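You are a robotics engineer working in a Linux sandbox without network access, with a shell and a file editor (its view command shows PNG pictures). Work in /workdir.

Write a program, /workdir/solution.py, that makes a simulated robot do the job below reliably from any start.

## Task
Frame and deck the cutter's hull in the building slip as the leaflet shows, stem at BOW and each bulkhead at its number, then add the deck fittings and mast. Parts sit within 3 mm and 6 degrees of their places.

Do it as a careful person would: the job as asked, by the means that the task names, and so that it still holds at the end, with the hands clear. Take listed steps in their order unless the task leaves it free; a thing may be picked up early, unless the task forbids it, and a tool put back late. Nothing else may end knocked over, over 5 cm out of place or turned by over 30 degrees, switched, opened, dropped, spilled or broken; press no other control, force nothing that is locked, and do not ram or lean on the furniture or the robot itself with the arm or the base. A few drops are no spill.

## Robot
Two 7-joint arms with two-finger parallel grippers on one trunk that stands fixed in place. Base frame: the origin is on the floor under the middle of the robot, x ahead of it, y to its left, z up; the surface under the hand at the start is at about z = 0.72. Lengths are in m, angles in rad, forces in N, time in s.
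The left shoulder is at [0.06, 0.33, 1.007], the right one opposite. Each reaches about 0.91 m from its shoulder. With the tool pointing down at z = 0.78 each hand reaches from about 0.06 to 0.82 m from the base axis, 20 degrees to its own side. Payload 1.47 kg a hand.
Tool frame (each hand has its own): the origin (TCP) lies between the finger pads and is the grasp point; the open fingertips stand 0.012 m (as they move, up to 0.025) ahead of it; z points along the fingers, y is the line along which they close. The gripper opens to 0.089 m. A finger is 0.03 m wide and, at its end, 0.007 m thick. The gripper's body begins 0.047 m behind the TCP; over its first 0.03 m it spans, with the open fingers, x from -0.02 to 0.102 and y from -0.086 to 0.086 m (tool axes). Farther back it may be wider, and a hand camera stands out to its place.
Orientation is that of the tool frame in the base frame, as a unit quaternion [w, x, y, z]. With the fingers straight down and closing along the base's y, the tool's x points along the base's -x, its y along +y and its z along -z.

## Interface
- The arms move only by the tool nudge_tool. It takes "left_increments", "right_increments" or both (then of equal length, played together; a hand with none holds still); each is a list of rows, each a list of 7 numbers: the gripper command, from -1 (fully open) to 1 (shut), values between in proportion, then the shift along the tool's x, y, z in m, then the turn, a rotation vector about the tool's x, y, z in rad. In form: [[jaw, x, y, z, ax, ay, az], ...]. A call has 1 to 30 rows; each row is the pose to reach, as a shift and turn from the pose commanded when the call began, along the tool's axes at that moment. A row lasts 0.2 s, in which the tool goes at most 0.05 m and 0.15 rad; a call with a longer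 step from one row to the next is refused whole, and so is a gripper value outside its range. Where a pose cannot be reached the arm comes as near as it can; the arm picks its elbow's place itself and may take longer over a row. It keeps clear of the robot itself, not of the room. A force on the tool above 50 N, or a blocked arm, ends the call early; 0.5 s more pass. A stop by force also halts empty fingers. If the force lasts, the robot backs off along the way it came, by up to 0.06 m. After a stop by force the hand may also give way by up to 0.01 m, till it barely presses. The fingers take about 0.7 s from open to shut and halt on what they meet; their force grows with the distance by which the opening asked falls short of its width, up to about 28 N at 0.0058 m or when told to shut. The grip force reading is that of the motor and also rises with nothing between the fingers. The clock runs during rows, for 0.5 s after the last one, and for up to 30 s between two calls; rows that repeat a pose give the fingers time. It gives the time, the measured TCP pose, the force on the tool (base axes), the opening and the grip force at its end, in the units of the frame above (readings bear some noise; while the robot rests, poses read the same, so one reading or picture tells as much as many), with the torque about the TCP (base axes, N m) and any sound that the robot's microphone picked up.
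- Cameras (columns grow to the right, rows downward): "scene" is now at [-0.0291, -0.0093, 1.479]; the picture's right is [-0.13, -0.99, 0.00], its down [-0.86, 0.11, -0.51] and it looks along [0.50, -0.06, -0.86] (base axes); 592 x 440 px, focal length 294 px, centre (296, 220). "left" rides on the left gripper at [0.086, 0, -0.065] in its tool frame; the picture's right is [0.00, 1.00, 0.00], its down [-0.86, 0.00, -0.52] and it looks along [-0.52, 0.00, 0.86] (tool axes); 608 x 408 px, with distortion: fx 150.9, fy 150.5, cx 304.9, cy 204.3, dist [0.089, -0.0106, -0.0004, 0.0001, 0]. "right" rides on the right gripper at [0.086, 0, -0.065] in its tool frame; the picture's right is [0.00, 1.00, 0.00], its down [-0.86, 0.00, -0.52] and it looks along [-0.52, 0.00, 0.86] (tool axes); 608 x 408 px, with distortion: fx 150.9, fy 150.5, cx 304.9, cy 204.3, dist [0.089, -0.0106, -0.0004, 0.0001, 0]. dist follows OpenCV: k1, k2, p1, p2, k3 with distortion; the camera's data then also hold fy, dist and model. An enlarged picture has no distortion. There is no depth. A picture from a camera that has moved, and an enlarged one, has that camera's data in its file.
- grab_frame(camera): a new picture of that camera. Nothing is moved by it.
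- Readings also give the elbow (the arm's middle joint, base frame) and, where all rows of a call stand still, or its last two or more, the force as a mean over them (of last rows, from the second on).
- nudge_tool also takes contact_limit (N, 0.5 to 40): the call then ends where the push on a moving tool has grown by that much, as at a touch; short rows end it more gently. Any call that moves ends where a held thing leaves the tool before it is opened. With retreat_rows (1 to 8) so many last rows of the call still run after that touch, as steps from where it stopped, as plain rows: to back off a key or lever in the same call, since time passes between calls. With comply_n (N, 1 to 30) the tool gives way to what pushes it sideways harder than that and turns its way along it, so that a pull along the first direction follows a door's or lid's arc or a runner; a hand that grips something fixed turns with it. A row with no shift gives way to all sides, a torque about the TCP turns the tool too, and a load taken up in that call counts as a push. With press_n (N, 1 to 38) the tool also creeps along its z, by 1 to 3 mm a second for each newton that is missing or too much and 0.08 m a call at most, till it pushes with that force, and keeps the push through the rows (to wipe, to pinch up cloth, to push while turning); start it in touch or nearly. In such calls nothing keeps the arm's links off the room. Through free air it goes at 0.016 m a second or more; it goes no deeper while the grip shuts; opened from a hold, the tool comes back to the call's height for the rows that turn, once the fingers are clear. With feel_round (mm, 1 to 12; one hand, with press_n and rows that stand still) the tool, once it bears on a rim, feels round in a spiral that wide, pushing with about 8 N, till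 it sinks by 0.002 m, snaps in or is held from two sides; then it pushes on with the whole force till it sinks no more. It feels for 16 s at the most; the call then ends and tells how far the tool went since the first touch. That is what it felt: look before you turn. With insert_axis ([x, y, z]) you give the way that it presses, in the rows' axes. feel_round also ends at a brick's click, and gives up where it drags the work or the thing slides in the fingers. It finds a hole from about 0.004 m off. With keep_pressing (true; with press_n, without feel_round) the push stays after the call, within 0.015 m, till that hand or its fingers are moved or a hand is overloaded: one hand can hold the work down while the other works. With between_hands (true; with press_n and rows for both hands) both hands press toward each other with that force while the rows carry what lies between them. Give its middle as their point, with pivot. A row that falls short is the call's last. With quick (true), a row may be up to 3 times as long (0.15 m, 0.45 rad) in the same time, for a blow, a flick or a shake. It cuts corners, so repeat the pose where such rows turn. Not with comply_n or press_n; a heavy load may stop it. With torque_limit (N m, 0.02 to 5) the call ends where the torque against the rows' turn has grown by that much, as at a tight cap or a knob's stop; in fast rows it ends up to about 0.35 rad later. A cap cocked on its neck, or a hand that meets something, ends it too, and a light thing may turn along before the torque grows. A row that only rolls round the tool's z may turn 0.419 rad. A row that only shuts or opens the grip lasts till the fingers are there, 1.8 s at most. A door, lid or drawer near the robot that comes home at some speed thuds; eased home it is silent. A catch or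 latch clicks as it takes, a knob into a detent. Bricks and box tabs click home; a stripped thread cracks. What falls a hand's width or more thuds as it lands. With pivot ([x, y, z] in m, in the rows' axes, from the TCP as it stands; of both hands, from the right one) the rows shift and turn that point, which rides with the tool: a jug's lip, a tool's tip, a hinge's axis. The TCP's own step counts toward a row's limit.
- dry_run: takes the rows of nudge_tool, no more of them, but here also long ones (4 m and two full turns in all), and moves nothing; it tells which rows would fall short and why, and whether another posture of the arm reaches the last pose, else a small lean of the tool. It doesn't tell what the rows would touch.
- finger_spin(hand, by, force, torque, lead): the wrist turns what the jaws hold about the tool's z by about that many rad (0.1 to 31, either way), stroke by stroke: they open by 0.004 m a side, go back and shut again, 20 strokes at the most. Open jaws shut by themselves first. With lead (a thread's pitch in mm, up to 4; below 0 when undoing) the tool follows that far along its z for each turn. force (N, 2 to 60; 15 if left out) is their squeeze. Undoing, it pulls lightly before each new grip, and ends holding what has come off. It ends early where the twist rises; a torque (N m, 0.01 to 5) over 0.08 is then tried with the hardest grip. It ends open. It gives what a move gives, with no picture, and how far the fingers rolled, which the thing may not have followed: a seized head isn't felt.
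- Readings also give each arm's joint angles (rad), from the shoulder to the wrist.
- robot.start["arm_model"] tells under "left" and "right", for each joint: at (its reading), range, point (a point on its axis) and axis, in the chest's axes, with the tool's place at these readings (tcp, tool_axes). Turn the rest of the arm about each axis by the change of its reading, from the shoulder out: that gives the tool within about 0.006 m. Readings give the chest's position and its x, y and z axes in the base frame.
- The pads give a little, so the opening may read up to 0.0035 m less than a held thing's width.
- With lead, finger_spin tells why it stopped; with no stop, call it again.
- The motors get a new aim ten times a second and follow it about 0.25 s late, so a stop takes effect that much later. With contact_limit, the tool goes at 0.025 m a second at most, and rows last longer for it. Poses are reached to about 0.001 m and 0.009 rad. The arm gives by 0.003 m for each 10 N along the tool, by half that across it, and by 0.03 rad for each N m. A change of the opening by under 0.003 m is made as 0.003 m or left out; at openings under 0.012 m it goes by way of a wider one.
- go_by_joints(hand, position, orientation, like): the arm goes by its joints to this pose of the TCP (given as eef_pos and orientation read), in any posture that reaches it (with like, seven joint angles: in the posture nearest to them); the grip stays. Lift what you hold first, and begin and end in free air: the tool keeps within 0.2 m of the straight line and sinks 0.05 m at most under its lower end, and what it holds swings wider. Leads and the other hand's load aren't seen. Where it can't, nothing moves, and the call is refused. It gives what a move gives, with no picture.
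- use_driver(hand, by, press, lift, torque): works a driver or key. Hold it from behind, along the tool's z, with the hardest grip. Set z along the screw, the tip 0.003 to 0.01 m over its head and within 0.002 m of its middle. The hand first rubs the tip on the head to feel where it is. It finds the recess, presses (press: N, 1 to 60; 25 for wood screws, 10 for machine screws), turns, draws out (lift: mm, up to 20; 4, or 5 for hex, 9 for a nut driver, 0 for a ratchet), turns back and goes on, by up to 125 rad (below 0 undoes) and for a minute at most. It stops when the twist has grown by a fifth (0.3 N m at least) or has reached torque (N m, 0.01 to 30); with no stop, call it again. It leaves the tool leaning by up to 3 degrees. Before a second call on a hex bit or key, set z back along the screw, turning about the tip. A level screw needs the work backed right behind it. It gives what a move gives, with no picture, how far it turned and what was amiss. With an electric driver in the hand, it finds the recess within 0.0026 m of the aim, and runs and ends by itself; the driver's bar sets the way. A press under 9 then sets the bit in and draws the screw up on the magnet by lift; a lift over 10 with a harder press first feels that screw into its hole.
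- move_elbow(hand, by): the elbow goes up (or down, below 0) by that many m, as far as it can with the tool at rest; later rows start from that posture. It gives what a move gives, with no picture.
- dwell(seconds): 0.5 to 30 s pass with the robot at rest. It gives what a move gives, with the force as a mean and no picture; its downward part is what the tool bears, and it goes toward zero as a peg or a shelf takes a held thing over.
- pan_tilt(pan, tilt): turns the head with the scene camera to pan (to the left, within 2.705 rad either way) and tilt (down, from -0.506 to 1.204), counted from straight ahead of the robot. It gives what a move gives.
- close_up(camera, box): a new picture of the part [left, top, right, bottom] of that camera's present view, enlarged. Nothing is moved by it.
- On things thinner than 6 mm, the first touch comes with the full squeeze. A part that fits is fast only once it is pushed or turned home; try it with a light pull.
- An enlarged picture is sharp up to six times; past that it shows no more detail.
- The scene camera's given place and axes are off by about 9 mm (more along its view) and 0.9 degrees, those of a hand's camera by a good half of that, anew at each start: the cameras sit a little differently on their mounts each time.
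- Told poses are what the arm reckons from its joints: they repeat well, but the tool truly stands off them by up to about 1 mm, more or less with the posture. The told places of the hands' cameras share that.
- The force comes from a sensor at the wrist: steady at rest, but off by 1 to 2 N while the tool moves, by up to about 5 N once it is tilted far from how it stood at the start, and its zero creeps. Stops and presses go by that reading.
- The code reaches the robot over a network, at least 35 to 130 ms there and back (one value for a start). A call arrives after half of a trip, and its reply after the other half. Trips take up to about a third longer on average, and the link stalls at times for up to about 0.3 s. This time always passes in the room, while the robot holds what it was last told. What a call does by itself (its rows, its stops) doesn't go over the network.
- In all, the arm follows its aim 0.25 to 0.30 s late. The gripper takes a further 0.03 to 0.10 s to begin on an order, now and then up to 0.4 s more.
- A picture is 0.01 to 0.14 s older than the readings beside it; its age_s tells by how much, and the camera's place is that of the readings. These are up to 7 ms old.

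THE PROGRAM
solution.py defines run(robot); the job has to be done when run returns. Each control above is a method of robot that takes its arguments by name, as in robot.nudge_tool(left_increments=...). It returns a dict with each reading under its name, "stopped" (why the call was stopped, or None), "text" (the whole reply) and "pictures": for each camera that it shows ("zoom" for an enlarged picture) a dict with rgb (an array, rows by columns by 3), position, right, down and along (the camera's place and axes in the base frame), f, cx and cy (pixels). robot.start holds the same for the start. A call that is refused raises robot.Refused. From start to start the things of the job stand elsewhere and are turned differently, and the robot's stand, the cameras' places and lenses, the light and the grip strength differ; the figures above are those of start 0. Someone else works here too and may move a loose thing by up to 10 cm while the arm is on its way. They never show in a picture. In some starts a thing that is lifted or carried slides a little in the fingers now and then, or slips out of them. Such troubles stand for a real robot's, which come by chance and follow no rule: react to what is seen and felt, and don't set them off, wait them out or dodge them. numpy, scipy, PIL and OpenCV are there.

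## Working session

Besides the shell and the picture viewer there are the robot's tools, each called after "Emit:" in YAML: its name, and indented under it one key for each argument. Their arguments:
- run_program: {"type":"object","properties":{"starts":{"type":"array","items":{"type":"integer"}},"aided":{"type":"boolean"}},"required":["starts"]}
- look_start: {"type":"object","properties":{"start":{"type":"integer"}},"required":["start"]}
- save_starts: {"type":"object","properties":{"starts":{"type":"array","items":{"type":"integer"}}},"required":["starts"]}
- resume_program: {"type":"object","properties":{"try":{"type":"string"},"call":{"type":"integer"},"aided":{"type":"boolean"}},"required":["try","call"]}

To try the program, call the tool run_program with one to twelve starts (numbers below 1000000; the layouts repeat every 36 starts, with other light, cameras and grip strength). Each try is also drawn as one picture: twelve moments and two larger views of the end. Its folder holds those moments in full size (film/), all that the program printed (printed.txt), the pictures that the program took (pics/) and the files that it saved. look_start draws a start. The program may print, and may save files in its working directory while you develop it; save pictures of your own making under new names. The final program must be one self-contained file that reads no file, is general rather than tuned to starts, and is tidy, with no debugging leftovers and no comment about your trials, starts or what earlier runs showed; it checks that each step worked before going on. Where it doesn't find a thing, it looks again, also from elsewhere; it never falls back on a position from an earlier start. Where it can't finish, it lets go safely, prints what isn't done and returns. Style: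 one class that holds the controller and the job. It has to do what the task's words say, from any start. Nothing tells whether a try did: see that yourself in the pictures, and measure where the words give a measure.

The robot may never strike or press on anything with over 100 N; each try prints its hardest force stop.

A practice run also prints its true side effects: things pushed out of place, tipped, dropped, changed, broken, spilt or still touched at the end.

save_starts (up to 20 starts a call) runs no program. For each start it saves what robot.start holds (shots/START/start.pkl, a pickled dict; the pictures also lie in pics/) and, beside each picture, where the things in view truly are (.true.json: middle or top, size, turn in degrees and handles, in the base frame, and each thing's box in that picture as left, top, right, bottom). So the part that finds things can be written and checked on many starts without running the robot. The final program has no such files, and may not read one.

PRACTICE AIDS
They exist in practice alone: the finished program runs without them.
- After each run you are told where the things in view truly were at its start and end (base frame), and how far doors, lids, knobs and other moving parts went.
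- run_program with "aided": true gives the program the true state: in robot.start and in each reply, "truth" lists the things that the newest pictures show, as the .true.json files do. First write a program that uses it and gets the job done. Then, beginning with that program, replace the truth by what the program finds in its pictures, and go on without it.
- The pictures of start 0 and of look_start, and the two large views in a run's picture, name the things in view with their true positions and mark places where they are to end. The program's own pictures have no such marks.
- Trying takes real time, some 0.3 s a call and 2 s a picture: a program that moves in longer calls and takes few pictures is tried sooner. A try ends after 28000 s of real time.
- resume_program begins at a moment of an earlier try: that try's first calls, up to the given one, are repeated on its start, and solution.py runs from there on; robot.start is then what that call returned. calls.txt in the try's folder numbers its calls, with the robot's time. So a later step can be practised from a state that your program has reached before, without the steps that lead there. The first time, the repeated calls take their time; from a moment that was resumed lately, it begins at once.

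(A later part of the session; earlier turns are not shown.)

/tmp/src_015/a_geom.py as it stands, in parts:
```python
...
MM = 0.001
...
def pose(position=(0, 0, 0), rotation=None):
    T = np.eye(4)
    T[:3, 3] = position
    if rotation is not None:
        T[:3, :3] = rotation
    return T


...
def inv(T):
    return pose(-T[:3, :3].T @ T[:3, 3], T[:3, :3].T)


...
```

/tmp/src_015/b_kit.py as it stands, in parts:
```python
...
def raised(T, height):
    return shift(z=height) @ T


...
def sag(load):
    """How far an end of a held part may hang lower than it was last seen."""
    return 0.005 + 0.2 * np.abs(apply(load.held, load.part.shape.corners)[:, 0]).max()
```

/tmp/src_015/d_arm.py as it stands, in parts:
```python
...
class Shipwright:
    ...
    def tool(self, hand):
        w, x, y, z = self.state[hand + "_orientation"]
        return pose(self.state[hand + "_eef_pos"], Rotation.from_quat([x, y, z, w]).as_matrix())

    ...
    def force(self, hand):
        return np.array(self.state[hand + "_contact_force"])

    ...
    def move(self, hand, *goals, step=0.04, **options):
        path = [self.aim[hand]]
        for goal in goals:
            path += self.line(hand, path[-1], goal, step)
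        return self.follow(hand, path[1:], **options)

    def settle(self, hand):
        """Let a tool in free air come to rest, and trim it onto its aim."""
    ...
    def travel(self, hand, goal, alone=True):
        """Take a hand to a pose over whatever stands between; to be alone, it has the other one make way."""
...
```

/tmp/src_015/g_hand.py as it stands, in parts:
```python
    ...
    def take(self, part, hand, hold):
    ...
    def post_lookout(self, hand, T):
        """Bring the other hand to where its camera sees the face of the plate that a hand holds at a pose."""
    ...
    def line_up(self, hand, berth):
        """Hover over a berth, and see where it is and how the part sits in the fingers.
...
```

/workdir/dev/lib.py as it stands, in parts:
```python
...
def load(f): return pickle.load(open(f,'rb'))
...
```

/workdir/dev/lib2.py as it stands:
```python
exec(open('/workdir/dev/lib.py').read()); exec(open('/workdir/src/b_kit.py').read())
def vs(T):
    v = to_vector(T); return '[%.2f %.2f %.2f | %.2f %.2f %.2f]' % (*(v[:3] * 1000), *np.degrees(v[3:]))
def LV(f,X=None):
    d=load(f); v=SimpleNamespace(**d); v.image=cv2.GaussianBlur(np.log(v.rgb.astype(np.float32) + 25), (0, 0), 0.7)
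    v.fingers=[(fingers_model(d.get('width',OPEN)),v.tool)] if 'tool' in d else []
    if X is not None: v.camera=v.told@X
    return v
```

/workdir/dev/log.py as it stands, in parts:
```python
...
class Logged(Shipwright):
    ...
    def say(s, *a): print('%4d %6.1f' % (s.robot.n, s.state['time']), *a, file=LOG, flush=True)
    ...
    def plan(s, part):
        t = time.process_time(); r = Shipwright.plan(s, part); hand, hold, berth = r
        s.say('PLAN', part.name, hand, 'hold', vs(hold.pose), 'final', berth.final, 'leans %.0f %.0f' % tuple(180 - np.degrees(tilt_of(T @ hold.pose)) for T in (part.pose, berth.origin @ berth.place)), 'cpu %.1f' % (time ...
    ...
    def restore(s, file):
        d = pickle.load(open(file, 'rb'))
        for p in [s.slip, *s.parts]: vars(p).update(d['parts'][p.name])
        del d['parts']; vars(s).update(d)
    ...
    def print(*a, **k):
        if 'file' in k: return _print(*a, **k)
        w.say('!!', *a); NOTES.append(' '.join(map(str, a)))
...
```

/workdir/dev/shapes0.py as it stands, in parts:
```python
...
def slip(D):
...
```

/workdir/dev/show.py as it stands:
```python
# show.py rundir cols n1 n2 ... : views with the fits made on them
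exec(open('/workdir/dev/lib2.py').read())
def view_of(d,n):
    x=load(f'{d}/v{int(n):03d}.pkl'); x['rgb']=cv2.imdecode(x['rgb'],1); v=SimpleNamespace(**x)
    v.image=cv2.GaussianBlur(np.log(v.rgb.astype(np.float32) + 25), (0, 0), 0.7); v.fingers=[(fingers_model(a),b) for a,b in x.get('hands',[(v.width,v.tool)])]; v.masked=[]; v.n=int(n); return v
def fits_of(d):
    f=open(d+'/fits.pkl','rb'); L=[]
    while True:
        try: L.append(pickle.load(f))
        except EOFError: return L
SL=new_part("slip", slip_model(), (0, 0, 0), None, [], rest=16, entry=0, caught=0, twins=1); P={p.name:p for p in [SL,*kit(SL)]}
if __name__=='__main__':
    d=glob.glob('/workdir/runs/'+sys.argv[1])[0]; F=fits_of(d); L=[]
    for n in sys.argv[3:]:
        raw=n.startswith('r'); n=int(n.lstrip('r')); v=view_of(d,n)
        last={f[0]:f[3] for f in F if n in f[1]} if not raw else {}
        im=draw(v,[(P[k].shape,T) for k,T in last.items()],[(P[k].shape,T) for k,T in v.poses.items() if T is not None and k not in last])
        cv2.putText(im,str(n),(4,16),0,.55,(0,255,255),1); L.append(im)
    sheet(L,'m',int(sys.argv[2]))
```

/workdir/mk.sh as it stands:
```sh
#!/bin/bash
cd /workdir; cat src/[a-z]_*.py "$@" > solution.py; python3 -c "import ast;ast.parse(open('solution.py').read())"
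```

```bash
cd /workdir && sed -n '/===== bulkhead 2/,$p' runs/015_start15/log.txt | cut -c1-190 | head -60; for s in 0 8 29 15; do echo == $s; grep -E "CHECK|SHORT|!!" runs/015_start$s/log.txt | cut -c1-150; done
```

```text
 257  437.7 ===== bulkhead 2
 261  443.9 PLAN bulkhead 2 left hold [-0.00 -26.00 4.63 | 127.28 127.28 0.00] final False leans 1 0 cpu 1.4
 268  454.1    fit bulkhead 2 v[56, 57] d [-0.34 -0.28 -1.03 | 0.64 0.34 -0.05] sh 0.78/0.78 n 456 sd 0.03 0.03 0.05 0.08 0.06 0.04
 271  459.3    creep left 0.60 F [-0.6  0.1 -0.7] w 15.6
 273  463.8    creep left 0.28 F [-0.5  0.1 -0.9] w 4.8
 279  473.9    fit keel v[58] d [0.02 -0.14 -0.23 | -0.29 0.08 0.08] sh 0.87/0.87 n 268 sd 0.16 0.24 0.28 0.22 0.14 0.07
 280  473.9    fit keel v[59] d [-0.48 0.56 0.41 | -0.21 -0.09 0.21] sh 0.89/0.86 n 233 sd 0.96 0.21 1.05 0.12 0.16 0.05
 280  473.9    fit bulkhead 2 v[58, 59] d [-0.11 1.32 -0.02 | -0.85 -0.19 0.04] sh 0.91/0.87 n 294 sd 0.03 0.04 0.05 0.10 0.16 0.08
 280  473.9    fit bulkhead 2 v[58, 59] d [-0.11 1.33 -0.01 | -0.87 -0.19 0.04] sh 0.91/0.87 n 294 sd 0.03 0.04 0.05 0.10 0.16 0.07
 283  476.9    fit keel v[60] d [-0.14 -0.19 -0.53 | -0.21 0.20 0.02] sh 0.90/0.89 n 256 sd 0.14 0.26 0.26 0.22 0.12 0.07
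 284  476.9    fit keel v[61] d [-0.67 0.72 0.18 | -0.29 -0.15 0.27] sh 0.89/0.87 n 233 sd 0.94 0.20 1.04 0.11 0.16 0.05
 284  476.9    fit bulkhead 2 v[60, 61] d [0.09 0.11 0.11 | -0.02 0.05 0.19] sh 0.88/0.80 n 293 sd 0.03 0.04 0.06 0.10 0.15 0.07
 284  476.9    fit bulkhead 2 v[60, 61] d [0.09 0.11 0.11 | -0.02 0.05 0.19] sh 0.88/0.81 n 293 sd 0.03 0.04 0.06 0.10 0.15 0.07
 289  486.2    STOP left stopped in row 19 (left hand): the force on the tool changed by as much as  F [-0.5  1.  -0.6] w 0.0052
 289  486.2    creep left 26.68 F [-0.5  1.  -0.6] w 5.2
 291  488.4    fit keel v[62] d [-0.11 -0.35 -0.27 | -0.32 0.15 0.06] sh 0.88/0.87 n 256 sd 0.14 0.26 0.26 0.22 0.13 0.07
 292  488.4    fit keel v[63] d [-0.47 0.76 0.32 | -0.31 -0.15 0.24] sh 0.89/0.87 n 231 sd 0.94 0.20 1.04 0.11 0.16 0.05
 292  488.4    fit bulkhead 2 v[62, 63] d [-0.01 -0.19 -0.26 | -0.01 0.13 0.02] sh 0.92/0.85 n 293 sd 0.03 0.04 0.05 0.09 0.14 0.07
 292  488.4    fit bulkhead 2 v[62, 63] d [-0.01 -0.19 -0.25 | -0.02 0.13 0.02] sh 0.92/0.85 n 293 sd 0.03 0.04 0.05 0.09 0.14 0.07
 300  500.9    STOP left stopped in row 20 (left hand): the force on the tool changed by as much as  F [-0.6  0.4 -0.6] w 0.0048
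 300  500.9    creep left 24.75 F [-0.6  0.4 -0.6] w 4.8
 302  503.3    fit keel v[64] d [-0.04 -0.39 -0.46 | -0.21 0.18 0.00] sh 0.86/0.86 n 263 sd 0.14 0.26 0.26 0.22 0.13 0.07
 303  503.3    fit keel v[65] d [-0.61 0.81 0.28 | -0.33 -0.14 0.25] sh 0.88/0.86 n 233 sd 0.94 0.20 1.04 0.11 0.16 0.05
 303  503.3    fit bulkhead 2 v[64, 65] d [-0.04 0.04 0.13 | 0.11 -0.14 -0.15] sh 0.89/0.80 n 294 sd 0.03 0.04 0.05 0.09 0.15 0.08
 303  503.3    fit bulkhead 2 v[64, 65] d [-0.04 0.04 0.13 | 0.11 -0.14 -0.15] sh 0.89/0.80 n 294 sd 0.03 0.04 0.05 0.10 0.15 0.08
 310  514.9    STOP left stopped in row 20 (left hand): the force on the tool changed by as much as  F [-0.5  0.3 -0.4] w 0.0048
 310  514.9    creep left 26.08 F [-0.5  0.3 -0.4] w 4.8
 312  517.0    fit keel v[66] d [-0.23 -0.25 -0.47 | -0.69 0.18 -0.07] sh 0.88/0.88 n 256 sd 0.14 0.26 0.26 0.22 0.13 0.07
 313  517.0    fit keel v[67] d [-0.50 0.77 0.30 | -0.21 -0.13 0.20] sh 0.88/0.87 n 237 sd 0.94 0.20 1.04 0.10 0.16 0.05
 313  517.0    fit bulkhead 2 v[66, 67] d [-0.03 -0.02 -0.01 | -0.11 -0.00 -0.03] sh 0.89/0.82 n 296 sd 0.03 0.04 0.05 0.09 0.14 0.07
 313  517.0    fit bulkhead 2 v[66, 67] d [-0.03 -0.02 -0.01 | -0.11 -0.00 -0.02] sh 0.89/0.82 n 296 sd 0.03 0.04 0.05 0.09 0.14 0.07
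 319  529.2    creep left 0.63 F [-0.6  0.3 -1. ] w 5.2
 329  545.8    fit keel v[68, 69] d [0.08 -0.29 0.23 | -0.36 0.01 0.05] sh 0.84/0.81 n 344 sd 0.08 0.15 0.20 0.08 0.08 0.05
 329  545.8    fit bulkhead 2 v[68, 69] d [0.23 -0.11 0.02 | 0.07 0.25 0.01] sh 0.85/0.84 n 439 sd 0.03 0.03 0.05 0.08 0.06 0.04
 329  545.8 CHECK bulkhead 2 True [0.23 -0.11 0.02 | 0.07 0.25 0.01]
 334  553.2 PLAN bulkhead 2 right hold [-0.00 -26.00 4.63 | 127.28 127.28 0.00] final True leans 1 0 cpu 0.5
 340  564.6    fit bulkhead 2 v[70, 71] d [-0.69 -0.15 0.35 | -0.46 -0.18 0.23] sh 0.92/0.91 n 443 sd 0.02 0.02 0.05 0.08 0.05 0.04
 343  569.6    creep left 0.54 F [ 0.7  0.2 -0.9] w 16.4
 345  573.4    STOP right stopped in row 9 (right hand): the held thing left the tool; the commanded  F [ 0.4  0.  -0.7] w 0.0
 345  573.4 !! the bulkhead 2 slipped from the fingers.
 355  586.8 make_out bulkhead 2 -> bulkhead 2 v[72, 73, 74] [637.56 22.38 786.37 | 0.24 -6.95 90.87] tilt 6 sh 0.30/0.24 col 0.08
 367  606.5 make_out bulkhead 2 -> bulkhead 2 v[76, 77, 78] [637.75 39.14 782.20 | -11.52 2.30 86.62] tilt 11 sh 0.26/0.18 col 0.04
 377  624.0 make_out bulkhead 2 -> bulkhead 2 v[79, 80, 81] [647.74 30.95 793.08 | -5.63 11.44 104.92] tilt 11 sh 0.24/0.22 col 0.06
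 433  702.6 make_out bulkhead 2 -> bulkhead 2 v[90, 91, 92] [486.25 451.72 782.42 | 1.40 7.44 -0.92] tilt 8 sh 0.24/0.13 col 0.76
 444  721.4 make_out bulkhead 2 -> bulkhead 2 v[93, 94, 95] [503.03 456.99 785.65 | -5.76 13.13 -164.82] tilt 10 sh 0.19/0.11 col 0.74
 453  739.4 make_out bulkhead 2 -> bulkhead 2 v[96, 97, 98] [646.29 49.02 786.43 | -2.35 -5.74 -101.44] tilt 5 sh 0.24/0.16 col 0.29
 465  759.1 make_out bulkhead 2 -> bulkhead 2 v[99, 100, 101] [610.06 42.51 785.89 | -2.38 -3.41 -88.65] tilt 4 sh 0.27/0.25 col 0.08
 465  759.1 !! the bulkhead 2 was not found.
 467  766.0    SHORT left [13.74 -25.50 0.20 | -0.11 0.23 -14.48] [588.36 -14.80 1029.00 | 180.00 0.00 0.00] [3.061, -1.052, -1.581, 0.986, -1.122, 1.836, 1.218] ['left hand out of reach, ap
 468  766.8    SHORT left [7.24 6.76 27.54 | 0.00 -0.00 0.00] [593.48 15.78 1060.00 | 178.45 22.67 0.36] [3.068, -1.045, -1.585, 0.974, -1.121, 1.843, 1.213] ['left hand out of reach, approa
 516  828.9 make_out bulkhead 2 -> bulkhead 2 v[110, 111, 112] [646.60 40.30 771.25 | -3.28 4.38 114.35] tilt 5 sh 0.22/0.19 col 0.07
 531  854.9 make_out bulkhead 2 -> bulkhead 2 v[113, 114, 115] [430.44 397.03 791.59 | 3.64 3.42 -109.90] tilt 4 sh 0.20/0.15 col 0.56
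 544  877.2 make_out bulkhead 2 -> bulkhead 2 v[116, 117, 118] [571.98 16.78 776.98 | -0.62 5.10 -68.31] tilt 5 sh 0.23/0.21 col 0.00
 556  897.5 make_out bulkhead 2 -> bulkhead 2 v[119, 120, 121] [638.38 40.62 780.85 | 1.07 5.67 97.90] tilt 5 sh 0.24/0.13 col 0.06
 556  897.5 !! the bulkhead 2 was not found.
 601  958.4 make_out bulkhead 2 -> bulkhead 2 v[130, 131, 132] [669.03 4.55 782.52 | 2.10 2.39 -93.75] tilt 3 sh 0.27/0.17 col 0.10
 613  978.3 make_out bulkhead 2 -> bulkhead 2 v[133, 134, 135] [570.29 20.77 785.89 | -7.34 -10.21 -89.86] tilt 11 sh 0.28/0.23 col 0.00
 629 1005.8 make_out bulkhead 2 -> bulkhead 2 v[136, 137, 138] [599.34 420.63 778.81 | -0.63 6.04 -0.72] tilt 6 sh 0.26/0.24 col 0.71
 629 1005.8 !! the bulkhead 2 was not found.
 630 1010.0 !! GAVE UP the bulkhead 2 could not be fitted
== 0
 183  321.5 CHECK keel True [0.09 -0.15 0.38 | 0.06 0.02 -0.04]
 234  395.0 CHECK bulkhead 1 True [0.18 -0.11 -0.20 | -0.29 0.32 0.22]
 285  469.2 CHECK bulkhead 2 True [-0.18 -0.08 -0.32 | 0.14 0.21 -0.25]
 338  546.5 CHECK bulkhead 3 True [-0.21 0.10 -0.30 | 0.02 -0.10 -0.47]
 378  608.3 CHECK bulkhead 4 True [-0.00 -0.19 -0.40 | -0.14 -0.35 -0.00]
 429  679.5 CHECK bulkhead 5 True [0.25 0.15 0.09 | 0.03 0.08 -0.24]
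 478  749.7 CHECK bulkhead 6 True [-0.04 -0.19 -0.23 | 0.10 0.20 -0.34]
 519  810.4 CHECK bulkhead 7 True [0.18 -0.34 -0.27 | -0.02 0.14 0.24]
 562  875.6 CHECK bulkhead 8 True [0.04 -0.19 -0.25 | -0.00 0.20 -0.07]
 609  942.7 CHECK bulkhead 9 True [-0.10 -0.49 -0.69 | 0.11 -0.06 0.20]
 651 1002.8 CHECK transom True [0.25 -0.29 -0.08 | -0.06 0.50 -0.19]
 697 1065.3 CHECK port stringer True [0.68 -0.57 -0.00 | -1.30 0.03 -0.03]
 697 1065.3 !! there is no way to take the starboard stringer.
 698 1067.7 !! there is no way to take the starboard stringer.
 699 1069.8 !! there is no way to take the starboard stringer.
 700 1071.8 !! there is no way to take the starboard stringer.
 701 1074.1 !! there is no way to take the starboard stringer.
 702 1075.5    SHORT left [-0.17 1.46 28.84 | 0.11 0.03 -0.11] [484.16 -119.74 1134.13 | 125.72 -125.96 -3.00] [0.878, 0.85, -0.353, 0.377, 0.318, 1.9
 702 1075.5 !! GAVE UP the starboard stringer could not be fitted
== 8
 207  372.8 CHECK keel True [0.48 -0.09 0.32 | 0.22 0.03 -0.02]
 255  446.9 CHECK bulkhead 1 True [0.02 0.16 -0.03 | -0.29 0.05 -0.21]
 304  520.7 CHECK bulkhead 2 True [0.17 -0.22 0.02 | -0.24 0.08 0.05]
 354  595.3 CHECK bulkhead 3 True [0.14 0.16 0.18 | -0.30 0.04 -0.03]
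 405  669.8 CHECK bulkhead 4 True [-0.09 0.09 -0.03 | -0.32 0.27 -0.24]
 422  699.0    SHORT left [26.08 -59.69 -15.22 | 0.00 0.26 -16.23] [473.47 -149.43 906.26 | -179.97 -0.14 -0.31] [3.06, -1.133, -1.621, 1.419, -1.138,
 423  699.9    SHORT left [0.20 -1.14 130.00 | -0.31 -0.28 -0.47] [499.40 -89.70 1060.00 | 178.18 25.56 0.72] [3.056, -1.122, -1.614, 1.41, -1.124, 1.
 425  701.0    SHORT left [26.91 -60.90 -23.62 | -0.34 0.03 -16.23] [473.47 -149.43 906.26 | -179.97 -0.14 -0.31] [3.056, -1.122, -1.614, 1.41, -1.126
 426  701.8    SHORT left [1.65 -1.65 121.00 | 0.00 0.00 -0.47] [500.20 -88.50 1060.00 | 177.84 25.51 0.36] [3.06, -1.093, -1.63, 1.395, -1.093, 1.593
 457  753.6 CHECK bulkhead 5 True [-0.10 0.05 0.09 | -0.02 0.27 -0.11]
 502  820.7 CHECK bulkhead 6 True [-0.18 -0.08 -0.74 | -0.11 0.15 0.86]
 552  892.8 CHECK bulkhead 7 True [-0.47 -0.74 -1.68 | 0.44 0.80 1.15]
 611  976.9 CHECK bulkhead 8 True [-0.15 -0.41 -0.73 | -0.12 0.38 1.34]
 657 1044.8 CHECK bulkhead 9 True [0.12 -0.12 -0.49 | -0.05 -0.09 1.13]
 730 1145.3 CHECK transom True [-0.23 -0.12 -1.47 | 0.14 -0.08 0.00]
 772 1201.9 CHECK port stringer True [-0.60 -0.62 -0.32 | -1.50 -0.15 0.18]
 772 1201.9 !! there is no way to take the starboard stringer.
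 773 1204.4 !! there is no way to take the starboard stringer.
 774 1206.3    SHORT left [0.03 0.96 12.33 | -0.13 -0.03 0.10] [525.99 -167.63 984.09 | 126.54 -126.31 -2.51] [0.63, 1.126, 0.967, 0.414, -0.831, 1.78
 774 1206.3 !! there is no way to take the starboard stringer.
 775 1207.4    SHORT left [-1.75 1.24 43.45 | 0.16 0.00 -0.00] [526.44 -167.60 1021.77 | 126.37 -126.37 -2.68] [0.654, 1.127, 0.942, 0.367, -0.819, 1.
 775 1207.4 !! there is no way to take the starboard stringer.
 776 1208.5    SHORT left [-0.85 1.19 44.44 | 0.08 0.08 0.00] [525.30 -165.60 1028.37 | 126.46 -126.46 -2.50] [0.651, 1.115, 0.935, 0.375, -0.806, 1.8
 776 1208.5 !! there is no way to take the starboard stringer.
 777 1209.8    SHORT left [-1.02 1.05 42.23 | 0.24 0.25 -0.16] [524.23 -164.50 1033.97 | 126.46 -126.46 -2.33] [0.667, 1.107, 0.894, 0.349, -0.771, 1.
 777 1209.8 !! GAVE UP the starboard stringer could not be fitted
== 29
 207  373.1 CHECK keel True [0.05 0.21 0.25 | -0.17 0.02 0.00]
 259  450.4 CHECK bulkhead 1 True [0.15 0.06 -0.29 | -0.11 -0.21 0.05]
 302  517.8 CHECK bulkhead 2 True [-0.20 0.24 -0.30 | 0.11 0.19 0.09]
 347  586.0 CHECK bulkhead 3 True [-0.01 0.13 0.10 | 0.02 -0.09 0.07]
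 389  651.3 CHECK bulkhead 4 True [-0.08 0.20 -0.05 | 0.04 0.26 -0.03]
 433  718.4 CHECK bulkhead 5 True [-0.23 0.14 -0.11 | 0.04 0.13 0.14]
 483  790.3 CHECK bulkhead 6 True [-0.36 -0.10 0.13 | -0.04 -0.14 0.18]
 530  858.8 CHECK bulkhead 7 True [-0.25 0.02 0.00 | -0.17 -0.08 -0.10]
 578  927.8 CHECK bulkhead 8 True [-0.24 0.06 0.10 | 0.21 -0.13 0.05]
 624  993.9 CHECK bulkhead 9 True [-0.19 0.16 0.01 | -0.00 -0.20 0.35]
 683 1075.1 CHECK transom True [-0.05 0.02 0.10 | -0.06 -0.10 0.03]
 730 1140.0 CHECK port stringer True [-0.04 0.01 -0.37 | -1.36 -0.10 0.02]
 730 1140.0 !! there is no way to take the starboard stringer.
 731 1142.5 !! there is no way to take the starboard stringer.
 732 1144.5 !! there is no way to take the starboard stringer.
 733 1146.6 !! there is no way to take the starboard stringer.
 734 1148.6 !! there is no way to take the starboard stringer.
 735 1150.7 !! GAVE UP the starboard stringer could not be fitted
== 15
  66   98.7    SHORT left [-17.06 63.10 3.90 | 13.03 23.53 -57.68] [588.36 -14.80 1029.00 | 180.00 0.00 0.00] [0.841, 1.007, 0.012, 0.393, -0.456, 1.8
  67   99.6    SHORT left [-19.41 48.65 25.87 | -0.16 -0.19 0.07] [532.21 -46.72 1060.00 | -143.25 -80.56 -32.86] [0.845, 1.002, 0.005, 0.393, -0.45, 
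 208  364.4 CHECK keel True [0.42 0.18 0.21 | 0.49 0.01 -0.01]
 257  437.7 CHECK bulkhead 1 True [0.28 0.23 -0.20 | -0.11 0.25 0.34]
 329  545.8 CHECK bulkhead 2 True [0.23 -0.11 0.02 | 0.07 0.25 0.01]
 345  573.4 !! the bulkhead 2 slipped from the fingers.
 465  759.1 !! the bulkhead 2 was not found.
 467  766.0    SHORT left [13.74 -25.50 0.20 | -0.11 0.23 -14.48] [588.36 -14.80 1029.00 | 180.00 0.00 0.00] [3.061, -1.052, -1.581, 0.986, -1.122, 1.
 468  766.8    SHORT left [7.24 6.76 27.54 | 0.00 -0.00 0.00] [593.48 15.78 1060.00 | 178.45 22.67 0.36] [3.068, -1.045, -1.585, 0.974, -1.121, 1.843,
 556  897.5 !! the bulkhead 2 was not found.
 629 1005.8 !! the bulkhead 2 was not found.
 630 1010.0 !! GAVE UP the bulkhead 2 could not be fitted
```

```bash
cd /workdir && for s in 0 8 29; do echo == $s; awk '/=====/{p=$4" "$5} /creep left/{ if ($5>1.0) printf "%s:%s ", p, $5} END{print ""}' runs/015_start$s/log.txt; grep -E "PLAN" runs/015_start$s/log.txt | awk '{printf "%s%s/%s ", $5,$6,$(NF-2)} END{print ""}'; done; grep -E "found|make_out" runs/015_start8/log.txt | cut -c1-150; OMP_NUM_THREADS=1 python3 dev/show.py 015_start8 2 136 138 139 142
```

```text
== 0

righthold/0 1right/0 2left/0 3left/0 4left/0 5left/0 6left/0 7left/0 8left/0 9left/0 lefthold/0 stringerleft/0 
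== 8
keel :1.58 bulkhead 1:1.33 bulkhead 2:1.78 bulkhead 3:1.49 bulkhead 4:1.24 bulkhead 6:13.20 bulkhead 7:8.93 bulkhead 8:26.30 bulkhead 8:12.60 bulkhead 9:7.07 transom :24.93 transom :26.43 transom :54.31 
righthold/0 1right/0 2right/15 3right/0 4right/0 5left/0 6left/0 7left/0 8left/0 9left/0 lefthold/0 stringerleft/0 
== 29
bulkhead 3:1.04 transom :24.19 
righthold/0 1right/0 2right/0 3right/0 4right/0 5right/0 6right/0 7right/0 8right/0 9right/0 righthold/0 stringerright/0 
 100  139.1 found keel [597.78 -140.76 728.86 | 0.02 0.17 -90.07]
 100  139.1 found fore deck [511.62 -511.45 746.54 | -0.89 0.15 -0.03]
 100  139.1 found aft deck [356.36 -352.37 746.58 | -0.71 0.00 -89.86]
 100  139.1 found port stringer [369.87 -81.32 747.90 | -1.17 1.15 -90.06]
 100  139.1 found starboard stringer [407.72 -81.28 747.65 | -0.93 0.99 -90.13]
 100  139.1 found mast [584.66 -402.36 731.47 | -0.44 -0.18 -35.29]
 100  139.1 found bulkhead 5 [607.85 196.22 783.65 | -0.05 -0.15 0.15]
 100  139.1 found bulkhead 4 [505.74 196.07 783.29 | 0.06 0.53 -0.03]
 100  139.1 found bulkhead 3 [335.94 196.06 783.07 | 0.07 0.44 -0.10]
 100  139.1 found bulkhead 7 [539.68 195.95 784.10 | 0.29 -0.23 -0.05]
 100  139.1 found bulkhead 6 [403.89 195.86 783.77 | 0.04 -0.07 0.11]
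 100  139.1 found bulkhead 2 [573.97 196.02 783.74 | -0.27 -0.01 0.02]
 100  139.1 found bulkhead 8 [369.77 195.87 783.95 | 0.41 0.32 0.06]
 100  139.1 found bulkhead 9 [471.95 196.37 784.28 | -0.02 0.72 0.20]
 100  139.1 found bulkhead 1 [437.85 195.94 784.01 | 0.03 -0.49 0.43]
 100  139.1 found transom [564.82 94.39 783.67 | -0.70 -0.20 -89.76]
 110  183.2 make_out grating -> grating v[25, 26, 27] [354.92 -543.50 734.05 | -0.31 -0.07 -147.54] tilt 0 sh 0.83/0.57 col 0.84
 110  183.2 found grating [354.92 -543.50 734.05 | -0.05 0.23 32.46]
 121  207.0 make_out companion -> companion v[28, 29, 30] [311.63 -103.25 734.18 | -0.24 -0.41 -148.59] tilt 0 sh 0.96/0.94 col 0.87
 121  207.0 found companion [311.63 -103.25 734.18 | -0.31 0.18 31.41]
 132  230.3 make_out windlass -> windlass v[31, 32, 33] [474.92 -399.29 734.31 | -0.19 0.05 90.13] tilt 0 sh 0.86/0.79 col 0.81
 132  230.3 found windlass [474.92 -399.29 734.31 | -0.05 -0.19 -89.87]
 143  257.1 make_out skylight -> skylight v[34, 35, 36] [307.33 -202.61 732.78 | 2.31 -2.61 89.31] tilt 3 sh 0.38/0.16 col 0.13
 157  292.8 make_out skylight -> skylight v[37, 38, 39] [280.49 133.15 730.60 | 3.83 -20.91 -20.25] tilt 21 sh 0.83/0.71 col 0.45
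 157  292.8 found skylight [280.49 133.15 730.60 | 3.83 -20.91 -20.25]
```

View /workdir/pics/m.png

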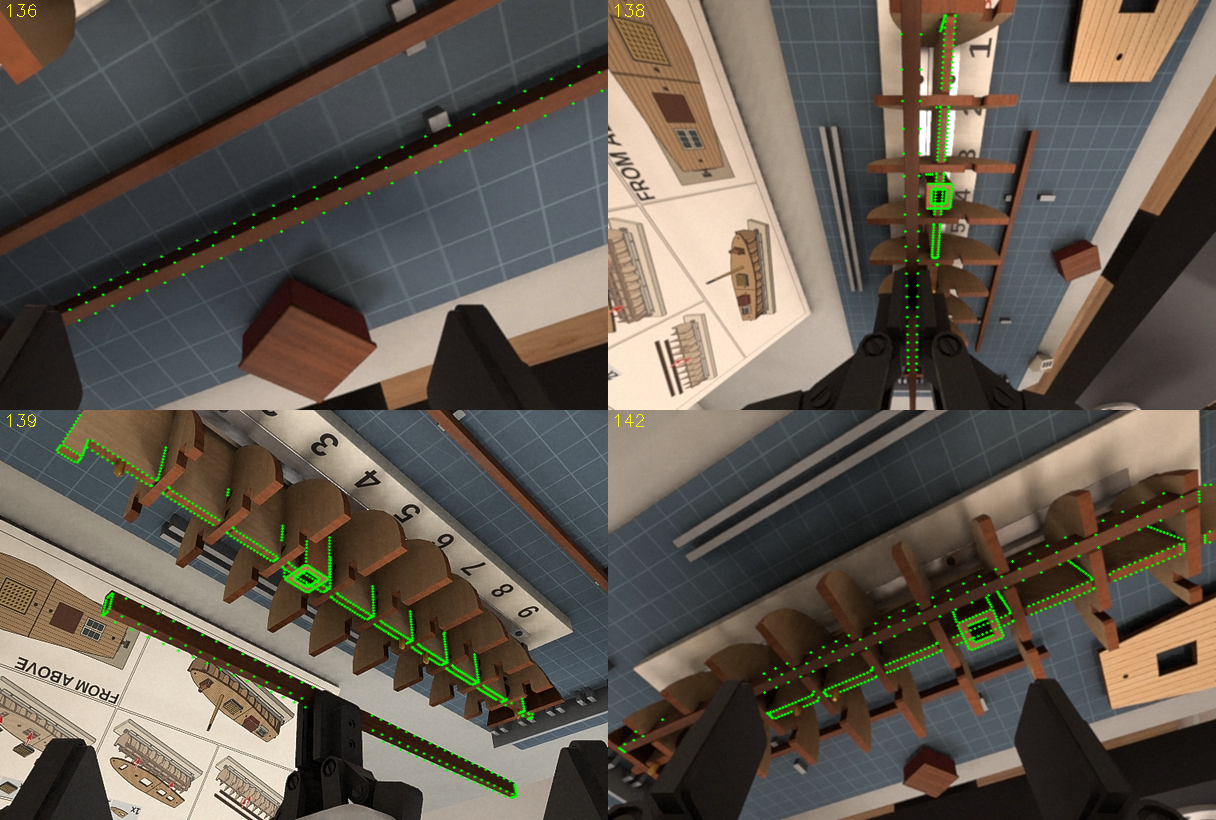

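```bash
cd /workdir && sed -n '/===== bulkhead 6/,/===== port/p' runs/015_start8/log.txt | cut -c1-150 | awk '{k=$1 $4 $5 $6 $7; if (k!=last) print; last=k}' | grep -v "STOP" | head -90; grep calibrated runs/015_start*/log.txt
```

```text
 457  753.6 ===== bulkhead 6
 459  753.6 PLAN bulkhead 6 left hold [-0.00 26.00 4.63 | 127.28 127.28 0.00] final True leans 0 0 cpu 0.5
 466  764.2    fit bulkhead 6 v[88, 89] d [-0.04 0.36 -0.64 | -0.02 -0.05 -0.03] sh 0.82/0.80 n 496 sd 0.03 0.04 0.06 0.08 0.06 0.04
 469  769.6    creep left 0.46 F [ 0.4  0.3 -0.1] w 16.3
 471  774.3    creep left 0.52 F [ 0.2  0.4 -0.9] w 4.8
 478  785.8    fit keel v[90] d [-1.08 0.47 -0.20 | -0.13 -0.08 0.04] sh 0.89/0.89 n 600 sd 0.06 0.26 0.13 0.24 0.08 0.05
 479  785.8    fit keel v[91] d [1.19 -0.74 0.29 | 0.08 0.02 -0.02] sh 0.81/0.78 n 290 sd 0.87 0.16 0.68 0.13 0.14 0.04
 479  785.8    fit bulkhead 6 v[90, 91] d [-0.23 -2.16 0.67 | -0.09 -0.13 0.12] sh 0.93/0.89 n 322 sd 0.06 0.05 0.06 0.08 0.15 0.08
 483  790.1    fit keel v[92] d [-1.11 0.05 -0.24 | -0.23 -0.04 -0.01] sh 0.87/0.87 n 473 sd 0.05 0.26 0.10 0.22 0.08 0.06
 484  790.1    fit keel v[93] d [0.82 -0.91 0.14 | -0.23 0.10 0.03] sh 0.86/0.86 n 332 sd 0.80 0.16 0.66 0.13 0.11 0.02
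 484  790.1    fit bulkhead 6 v[92, 93] d [0.05 -0.20 0.08 | 0.05 0.05 0.11] sh 0.89/0.84 n 320 sd 0.06 0.05 0.06 0.08 0.13 0.07
 489  801.0    creep left 13.20 F [ 0.2 -1.6 -1.4] w 5.3
 502  820.7    fit keel v[94, 95] d [-0.63 0.89 0.70 | -0.36 -0.26 0.20] sh 0.77/0.75 n 377 sd 0.08 0.21 0.10 0.17 0.07 0.05
 502  820.7    fit bulkhead 6 v[94, 95] d [-0.18 -0.08 -0.74 | -0.11 0.15 0.86] sh 0.84/0.76 n 456 sd 0.03 0.03 0.06 0.08 0.06 0.03
 502  820.7 CHECK bulkhead 6 True [-0.18 -0.08 -0.74 | -0.11 0.15 0.86]
 502  820.7 ===== bulkhead 7
 504  820.7 PLAN bulkhead 7 left hold [-0.00 26.00 4.63 | 127.28 127.28 0.00] final True leans 0 0 cpu 0.5
 513  833.3    fit bulkhead 7 v[96, 97] d [0.29 0.37 -1.11 | -0.23 0.44 0.12] sh 0.78/0.76 n 486 sd 0.03 0.03 0.06 0.07 0.06 0.03
 516  838.7    creep left 0.28 F [ 0.3 -0.1 -0.6] w 15.6
 518  843.2    creep left 0.68 F [ 0.3  0.  -0.8] w 4.8
 526  855.4    fit keel v[98] d [-1.15 0.54 -0.20 | -0.07 -0.10 0.04] sh 0.88/0.88 n 502 sd 0.06 0.27 0.11 0.24 0.08 0.05
 527  855.4    fit keel v[99] d [0.99 -1.03 -0.01 | -0.29 0.15 0.03] sh 0.85/0.83 n 247 sd 0.95 0.16 0.83 0.12 0.15 0.04
 527  855.4    fit bulkhead 7 v[98, 99] d [-0.32 -2.73 0.68 | 0.09 0.21 0.03] sh 0.90/0.79 n 290 sd 0.06 0.05 0.06 0.09 0.15 0.08
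 531  859.7    fit keel v[100] d [-1.30 0.54 -0.36 | -0.02 -0.04 -0.00] sh 0.89/0.89 n 381 sd 0.05 0.27 0.11 0.22 0.08 0.06
 532  859.7    fit keel v[101] d [0.95 -0.75 -0.15 | -0.10 0.03 0.01] sh 0.91/0.89 n 200 sd 0.92 0.18 0.80 0.14 0.13 0.04
 532  859.7    fit bulkhead 7 v[100, 101] d [-0.04 0.23 0.08 | -0.07 -0.04 -0.04] sh 0.86/0.72 n 292 sd 0.06 0.05 0.06 0.08 0.14 0.08
 539  873.0    creep left 8.93 F [ 0.2 -2.6 -1.6] w 5.3
 552  892.8    fit keel v[102, 103] d [-0.04 2.04 2.61 | -0.66 -0.58 0.46] sh 0.66/0.57 n 353 sd 0.08 0.21 0.12 0.17 0.07 0.05
 552  892.8    fit bulkhead 7 v[102, 103] d [-0.47 -0.74 -1.68 | 0.44 0.80 1.15] sh 0.75/0.68 n 443 sd 0.03 0.03 0.06 0.08 0.06 0.03
 552  892.8 CHECK bulkhead 7 True [-0.47 -0.74 -1.68 | 0.44 0.80 1.15]
 552  892.8 ===== bulkhead 8
 554  892.8 PLAN bulkhead 8 left hold [-0.00 26.00 4.63 | 127.28 127.28 0.00] final True leans 1 0 cpu 0.4
 562  904.1    fit bulkhead 8 v[104, 105] d [0.27 0.43 -0.68 | -0.27 -0.12 -0.01] sh 0.77/0.77 n 461 sd 0.02 0.03 0.05 0.07 0.06 0.04
 565  908.9    creep left 0.84 F [ 0.2  0.  -0.3] w 16.3
 567  913.4    creep left 0.40 F [ 0.3 -0.3 -0.4] w 4.8
 574  924.9    fit keel v[106] d [-1.22 0.33 -0.55 | -0.20 -0.02 -0.02] sh 0.90/0.89 n 338 sd 0.08 0.30 0.20 0.25 0.11 0.07
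 575  924.9    fit keel v[107] d [0.47 -0.87 -0.04 | 0.02 -0.04 -0.02] sh 0.75/0.78 n 250 sd 0.96 0.20 0.92 0.13 0.16 0.04
 575  924.9    fit bulkhead 8 v[106, 107] d [-0.24 -2.45 0.40 | -0.02 0.02 0.10] sh 0.87/0.76 n 260 sd 0.05 0.05 0.05 0.08 0.16 0.09
 579  929.1    fit keel v[108] d [-1.55 0.17 -0.60 | -0.24 0.01 -0.03] sh 0.87/0.86 n 287 sd 0.07 0.29 0.16 0.23 0.10 0.08
 580  929.1    fit keel v[109] d [0.72 -0.97 -0.18 | -0.14 0.03 0.01] sh 0.82/0.84 n 199 sd 0.95 0.18 0.90 0.12 0.15 0.04
 580  929.1    fit bulkhead 8 v[108, 109] d [0.01 0.08 0.12 | -0.04 -0.02 0.16] sh 0.86/0.72 n 247 sd 0.05 0.05 0.05 0.08 0.14 0.09
 586  939.8    creep left 26.30 F [-0.1  0.2  0.1] w 4.8
 588  942.1    fit keel v[110] d [-1.07 0.40 -0.55 | -0.49 -0.04 -0.01] sh 0.88/0.88 n 301 sd 0.07 0.29 0.16 0.22 0.09 0.07
 589  942.1    fit keel v[111] d [0.63 -1.02 0.08 | -0.10 0.04 -0.01] sh 0.83/0.85 n 203 sd 0.95 0.18 0.90 0.12 0.15 0.04
 589  942.1    fit bulkhead 8 v[110, 111] d [-0.02 -0.06 -0.06 | -0.05 -0.03 -0.11] sh 0.87/0.76 n 260 sd 0.04 0.05 0.05 0.08 0.14 0.08
 596  954.9    creep left 12.60 F [ 0.5 -1.6 -1.1] w 5.3
 611  976.9    fit keel v[112, 113] d [-0.61 1.48 1.30 | -0.25 -0.30 0.24] sh 0.75/0.75 n 415 sd 0.07 0.21 0.15 0.12 0.06 0.05
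 611  976.9    fit bulkhead 8 v[112, 113] d [-0.15 -0.41 -0.73 | -0.12 0.38 1.34] sh 0.81/0.81 n 415 sd 0.02 0.03 0.06 0.08 0.06 0.04
 611  976.9 CHECK bulkhead 8 True [-0.15 -0.41 -0.73 | -0.12 0.38 1.34]
 611  976.9 ===== bulkhead 9
 613  976.9 PLAN bulkhead 9 left hold [-0.00 26.00 4.63 | 127.28 127.28 0.00] final True leans 1 0 cpu 0.5
 620  987.0    fit bulkhead 9 v[114, 115] d [-0.01 -0.04 -1.07 | 0.05 -0.61 -0.13] sh 0.78/0.79 n 452 sd 0.02 0.03 0.05 0.06 0.06 0.04
 623  992.4    creep left 0.57 F [ 0.3  0.1 -0.5] w 16.3
 625  996.9    creep left 0.78 F [ 0.2  0.  -0.7] w 4.8
 633 1009.2    fit keel v[116] d [-1.07 0.58 -0.20 | -0.07 -0.02 0.01] sh 0.90/0.89 n 262 sd 0.11 0.33 0.22 0.25 0.12 0.08
 634 1009.2    fit keel v[117] d [0.72 -0.78 -0.40 | -0.07 -0.03 0.01] sh 0.85/0.86 n 247 sd 0.95 0.20 0.99 0.12 0.15 0.04
 634 1009.2    fit bulkhead 9 v[116, 117] d [-0.31 -2.12 0.65 | -0.00 -0.32 0.51] sh 0.92/0.87 n 260 sd 0.04 0.05 0.05 0.08 0.16 0.08
 637 1012.4    fit keel v[118] d [-1.19 0.67 -0.20 | -0.12 -0.04 0.02] sh 0.88/0.88 n 216 sd 0.09 0.31 0.19 0.24 0.10 0.08
 638 1012.4    fit keel v[119] d [1.13 -0.87 -0.23 | -0.01 -0.03 -0.03] sh 0.83/0.83 n 227 sd 0.95 0.20 0.98 0.12 0.15 0.04
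 638 1012.4    fit bulkhead 9 v[118, 119] d [0.05 -0.02 -0.04 | -0.03 -0.02 0.01] sh 0.92/0.85 n 258 sd 0.04 0.05 0.05 0.08 0.15 0.09
 643 1023.8    creep left 7.07 F [ 0.4 -1.5 -1.2] w 5.3
 657 1044.8    fit keel v[120, 121] d [-1.29 0.49 0.11 | -0.37 -0.02 -0.03] sh 0.70/0.63 n 364 sd 0.07 0.25 0.19 0.12 0.07 0.06
 657 1044.8    fit bulkhead 9 v[120, 121] d [0.12 -0.12 -0.49 | -0.05 -0.09 1.13] sh 0.81/0.76 n 397 sd 0.02 0.03 0.05 0.08 0.07 0.04
 657 1044.8 CHECK bulkhead 9 True [0.12 -0.12 -0.49 | -0.05 -0.09 1.13]
 657 1044.8 ===== transom
 659 1044.8 PLAN transom left hold [-0.00 -26.00 10.63 | 127.28 127.28 0.00] final True leans 1 0 cpu 0.6
 666 1055.3    fit transom v[122, 123] d [-0.25 0.34 -0.65 | 0.19 0.42 -0.14] sh 0.75/0.77 n 210 sd 0.02 0.04 0.06 0.08 0.05 0.05
 669 1060.5    creep left 0.35 F [ 0.6 -0.3 -0.6] w 15.6
 671 1065.6    creep left 0.47 F [ 0.2 -0.3 -0.5] w 5.3
 678 1075.0    fit keel v[124] d [-0.92 0.21 0.04 | -0.37 -0.17 0.08] sh 0.82/0.84 n 183 sd 0.21 0.29 0.31 0.24 0.18 0.07
 679 1075.0    fit keel v[125] d [0.96 -0.76 -0.09 | 0.07 0.05 -0.09] sh 0.93/0.92 n 170 sd 0.96 0.24 1.06 0.15 0.16 0.05
 679 1075.0    fit transom v[124, 125] d [-0.47 -1.44 0.76 | 0.34 -0.48 -0.00] sh 0.94/0.89 n 164 sd 0.04 0.04 0.06 0.09 0.16 0.11
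 682 1078.0    fit keel v[126] d [-1.76 0.70 -0.58 | 0.25 0.07 -0.07] sh 0.87/0.87 n 162 sd 0.14 0.28 0.33 0.26 0.13 0.06
 683 1078.0    fit keel v[127] d [0.99 -0.32 -0.38 | 0.09 -0.09 0.06] sh 0.91/0.89 n 151 sd 0.94 0.26 1.05 0.16 0.16 0.05
 683 1078.0    fit transom v[126, 127] d [0.00 0.02 0.09 | 0.00 0.00 -0.09] sh 0.96/0.90 n 163 sd 0.04 0.04 0.06 0.09 0.15 0.11
 688 1087.4    creep left 24.93 F [ 0.2 -1.  -0.1] w 4.8
 690 1089.8    fit keel v[128] d [-1.43 0.61 -0.44 | -0.01 0.01 -0.06] sh 0.88/0.89 n 153 sd 0.15 0.29 0.35 0.28 0.14 0.06
 691 1089.8    fit keel v[129] d [0.91 -0.50 -0.31 | 0.14 -0.04 0.00] sh 0.91/0.89 n 151 sd 0.94 0.27 1.05 0.16 0.16 0.05
 691 1089.8    fit transom v[128, 129] d [0.03 -0.07 -0.18 | -0.10 0.10 -0.02] sh 0.94/0.87 n 163 sd 0.04 0.04 0.06 0.09 0.15 0.11
 699 1102.1    creep left 26.43 F [ 0.3 -0.2  0. ] w 4.8
 701 1104.3    fit keel v[130] d [-1.48 0.48 -0.48 | 0.39 0.01 -0.06] sh 0.91/0.91 n 158 sd 0.13 0.28 0.32 0.26 0.12 0.06
 702 1104.3    fit keel v[131] d [0.98 -0.42 -0.17 | 0.04 -0.02 0.05] sh 0.89/0.88 n 154 sd 0.94 0.25 1.05 0.16 0.16 0.05
 702 1104.3    fit transom v[130, 131] d [-0.02 0.22 0.42 | 0.33 0.06 -0.01] sh 0.95/0.90 n 165 sd 0.03 0.04 0.06 0.09 0.15 0.10
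 709 1113.0    creep left 54.31 F [ 0.4 -0.6  0.5] w 4.8
 711 1114.2    fit keel v[132] d [-1.48 0.41 -0.46 | -0.03 0.04 -0.10] sh 0.90/0.90 n 153 sd 0.15 0.28 0.35 0.27 0.14 0.06
 712 1114.2    fit keel v[133] d [0.58 -0.29 -0.51 | 0.15 -0.07 0.06] sh 0.87/0.89 n 157 sd 0.94 0.26 1.05 0.16 0.16 0.05
 712 1114.2    fit transom v[132, 133] d [0.02 -0.16 -0.36 | -0.25 -0.13 0.04] sh 0.96/0.90 n 163 sd 0.04 0.05 0.06 0.09 0.15 0.11
 718 1126.4    creep left 0.68 F [ 0.2 -0.3  1.2] w 4.8
 730 1145.3    fit keel v[134, 135] d [-1.59 0.19 0.46 | -0.44 0.04 -0.02] sh 0.68/0.60 n 224 sd 0.09 0.25 0.22 0.18 0.08 0.05
 730 1145.3    fit transom v[134, 135] d [-0.23 -0.12 -1.47 | 0.14 -0.08 0.00] sh 0.91/0.75 n 191 sd 0.02 0.04 0.06 0.07 0.04 0.05
runs/015_start0/log.txt:  36   46.0 calibrated right [-0.88 -0.61 11.94 | 0.16 0.13 0.19] [449.95 -91.50 745.37 | 0.00 0.00 -89.75]
runs/015_start0/log.txt:  62   87.0 calibrated left [3.96 -1.26 -2.69 | 0.64 -0.04 -0.30] [448.83 -92.10 744.91 | -0.00 -0.00 -90.05]
runs/015_start15/log.txt:  34   45.1 calibrated right [-3.83 3.12 -2.68 | 0.25 -0.11 -0.04] [650.92 -141.63 745.70 | 0.00 0.00 -89.86]
runs/015_start15/log.txt:  65   95.2 calibrated left [-0.50 -2.70 0.31 | 0.44 0.24 -0.06] [650.23 -142.13 744.81 | -0.00 -0.00 -90.02]
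runs/015_start29/log.txt:  32   42.1 calibrated right [-0.17 2.97 10.63 | 0.35 -0.09 -0.22] [499.29 -241.73 744.22 | -0.00 -0.00 -90.13]
runs/015_start29/log.txt:  59   85.2 calibrated left [3.70 -0.89 3.17 | 0.25 0.14 -0.39] [500.05 -241.86 744.16 | 0.00 0.00 -89.94]
runs/015_start8/log.txt:  36   46.9 calibrated right [0.82 3.12 -14.39 | 0.61 -0.13 -0.23] [499.48 -141.49 744.95 | 0.00 0.00 -89.86]
runs/015_start8/log.txt:  65   93.3 calibrated left [-0.04 7.40 -1.29 | 0.25 -0.06 0.11] [499.93 -140.88 745.04 | 0.00 0.00 -89.89]
```

```bash
cd /workdir && ls runs/015_start8/state* | tail -4; sed -n '655,660p' runs/015_start8/calls.txt; cat > dev/e8.py <<'E'
def main(w):
    w.restore('/workdir/runs/015_start8/state0657.pkl') if False else w.restore_text(STATE)
    part = [p for p in w.parts if p.name == 'transom'][0]
    hand, hold, berth = w.plan(part); w.take(part, hand, hold)
    T = berth.origin @ berth.place @ inv(w.load.held)
    w.travel(hand, raised(T, berth.entry + 0.005 + sag(w.load))); w.post_lookout(hand, raised(T, berth.entry))
    T = w.line_up(hand, berth); R = w.slip.pose[:3, :3]
    def rep(tag, G):
        w.say(tag, 'pos', np.round(R.T @ (w.tool(hand) - T)[:3, 3] * 1000, 2), 'F', np.round(R.T @ w.force(hand), 1), 'M', np.round(R.T @ w.state[hand + '_wrist_torque'], 3), 'stop', bool(w.state['stopped']))
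    w.quiet = True
    w.move(hand, raised(T, berth.entry)); w.settle(hand); rep('hover', T)
    w.move(hand, raised(T, 0.031), step=0.002, contact_limit=4); rep('at31', T)
    for opts in ({}, {'comply_n': 1}):
      for x in (0, 0.5, 1.0, 1.5, -0.5, -1.0):
        G = pose(R @ (x * MM, 0, 0)) @ T
        w.move(hand, raised(G, 0.030)); w.settle(hand); rep('x %.1f %s start' % (x, opts), G)
        for k in range(3):
            side = (w.tool(hand) - G)[:3, 3] * (1, 1, 0) * (k > 0)
            ok = w.move(hand, raised(pose(side) @ G, 0.018), step=0.001, contact_limit=4, **opts); rep('   peck', G)
            if ok: break
        w.move(hand, raised(w.aim[hand], 0.030 - (w.aim[hand] - G)[2, 3]), step=0.003)
    w.say(w.state['text'])
    w.quiet = False
    w.move(hand, raised(T, berth.entry + 0.005), step=0.005); w.line_up(hand, berth)
E
cat >> dev/log.py <<'E'
def restore_text(s, text):
    import base64, zlib
    d = pickle.loads(zlib.decompress(base64.b64decode(text)))
    for p in [s.slip, *s.parts]: vars(p).update(d['parts'][p.name])
    del d['parts']; vars(s).update(d)
Logged.restore_text = restore_text
E
cat > dev/st.sh <<'E'
#!/bin/bash
# st.sh statefile -> dev/state.py
python3 -c "
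import base64,zlib,sys
print('STATE = %r' % base64.b64encode(zlib.compress(open('$1','rb').read())).decode())" > /workdir/dev/state.py
E
chmod +x dev/st.sh; dev/st.sh runs/015_start8/state0657.pkl; ls -la dev/state.py; sed -i "s/w.restore('.*') if False else //" dev/e8.py; ./mk.sh dev/log.py dev/state.py dev/e8.py
```

```text
runs/015_start8/state0611.pkl
runs/015_start8/state0657.pkl
runs/015_start8/state0730.pkl
runs/015_start8/state0772.pkl
655 1044.8 s nudge_tool
656 1044.8 s close_up
657 1046.2 s dry_run
658 1046.2 s dry_run
659 1049.3 s nudge_tool
660 1050.3 s nudge_tool
-rw-r--r-- 1 agent agent 774307 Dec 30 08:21 dev/state.py
```

Emit:
resume_program:
  try: "015_start8"
  call: 657
  aided: true

```text
start 8: the program ran to its end; ended at 1201 s after 121 calls; force stops 0; side effects: cutter transom is still touched; picture: runs/016_start8/film.png
truly, at the start (base frame, m): false keel middle [0.598, -0.155, 0.77], turned -90.0 degrees; bulkhead middle [0.438, 0.195, 0.756], turned 0.0 degrees; bulkhead middle [0.574, 0.195, 0.756], turned 0.0 degrees; bulkhead middle [0.336, 0.195, 0.756], turned 0.0 degrees; bulkhead middle [0.506, 0.195, 0.756], turned 0.0 degrees; bulkhead middle [0.608, 0.195, 0.756], turned 0.0 degrees; bulkhead middle [0.404, 0.195, 0.756], turned 0.0 degrees; bulkhead middle [0.54, 0.195, 0.756], turned 0.0 degrees; bulkhead middle [0.37, 0.195, 0.756], turned 0.0 degrees; bulkhead middle [0.472, 0.195, 0.756], turned 0.0 degrees; transom middle [0.565, 0.093, 0.756], turned -90.0 degrees; deck stringer middle [0.408, -0.082, 0.742], turned -90.0 degrees; deck stringer middle [0.37, -0.082, 0.742], turned -90.0 degrees; aft deck middle [0.357, -0.353, 0.743], turned -90.0 degrees; fore deck middle [0.512, -0.512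, 0.743], turned 0.0 degrees; skylight middle [0.278, 0.132, 0.736], turned -22.0 degrees
truly, at the end (base frame, m): false keel middle [0.501, -0.154, 0.786], turned -90.0 degrees; bulkhead middle [0.5, -0.3, 0.788], turned -90.0 degrees; bulkhead middle [0.5, -0.262, 0.788], turned -90.0 degrees; bulkhead middle [0.5, -0.224, 0.788], turned -90.0 degrees; bulkhead middle [0.5, -0.186, 0.788], turned -90.0 degrees; bulkhead middle [0.5, -0.148, 0.788], turned -90.0 degrees; bulkhead middle [0.5, -0.11, 0.788], turned -88.0 degrees; bulkhead middle [0.5, -0.073, 0.788], turned -91.0 degrees; bulkhead middle [0.5, -0.035, 0.788], turned -88.0 degrees; bulkhead middle [0.5, 0.003, 0.788], turned -90.0 degrees; transom middle [0.502, 0.031, 0.853], turned -90.0 degrees; deck stringer middle [0.408, -0.082, 0.742], turned -90.0 degrees; deck stringer middle [0.37, -0.082, 0.742], turned -90.0 degrees; aft deck middle [0.357, -0.353, 0.743], turned -90.0 degrees; fore deck middle [0.512, -0.512, 0.743], turned 0.0 degrees; skylight middle [0.277, 0.132, 0.736], turned -19.0 degrees

done 10 calls 121 time 1200.7 cpu 4
```

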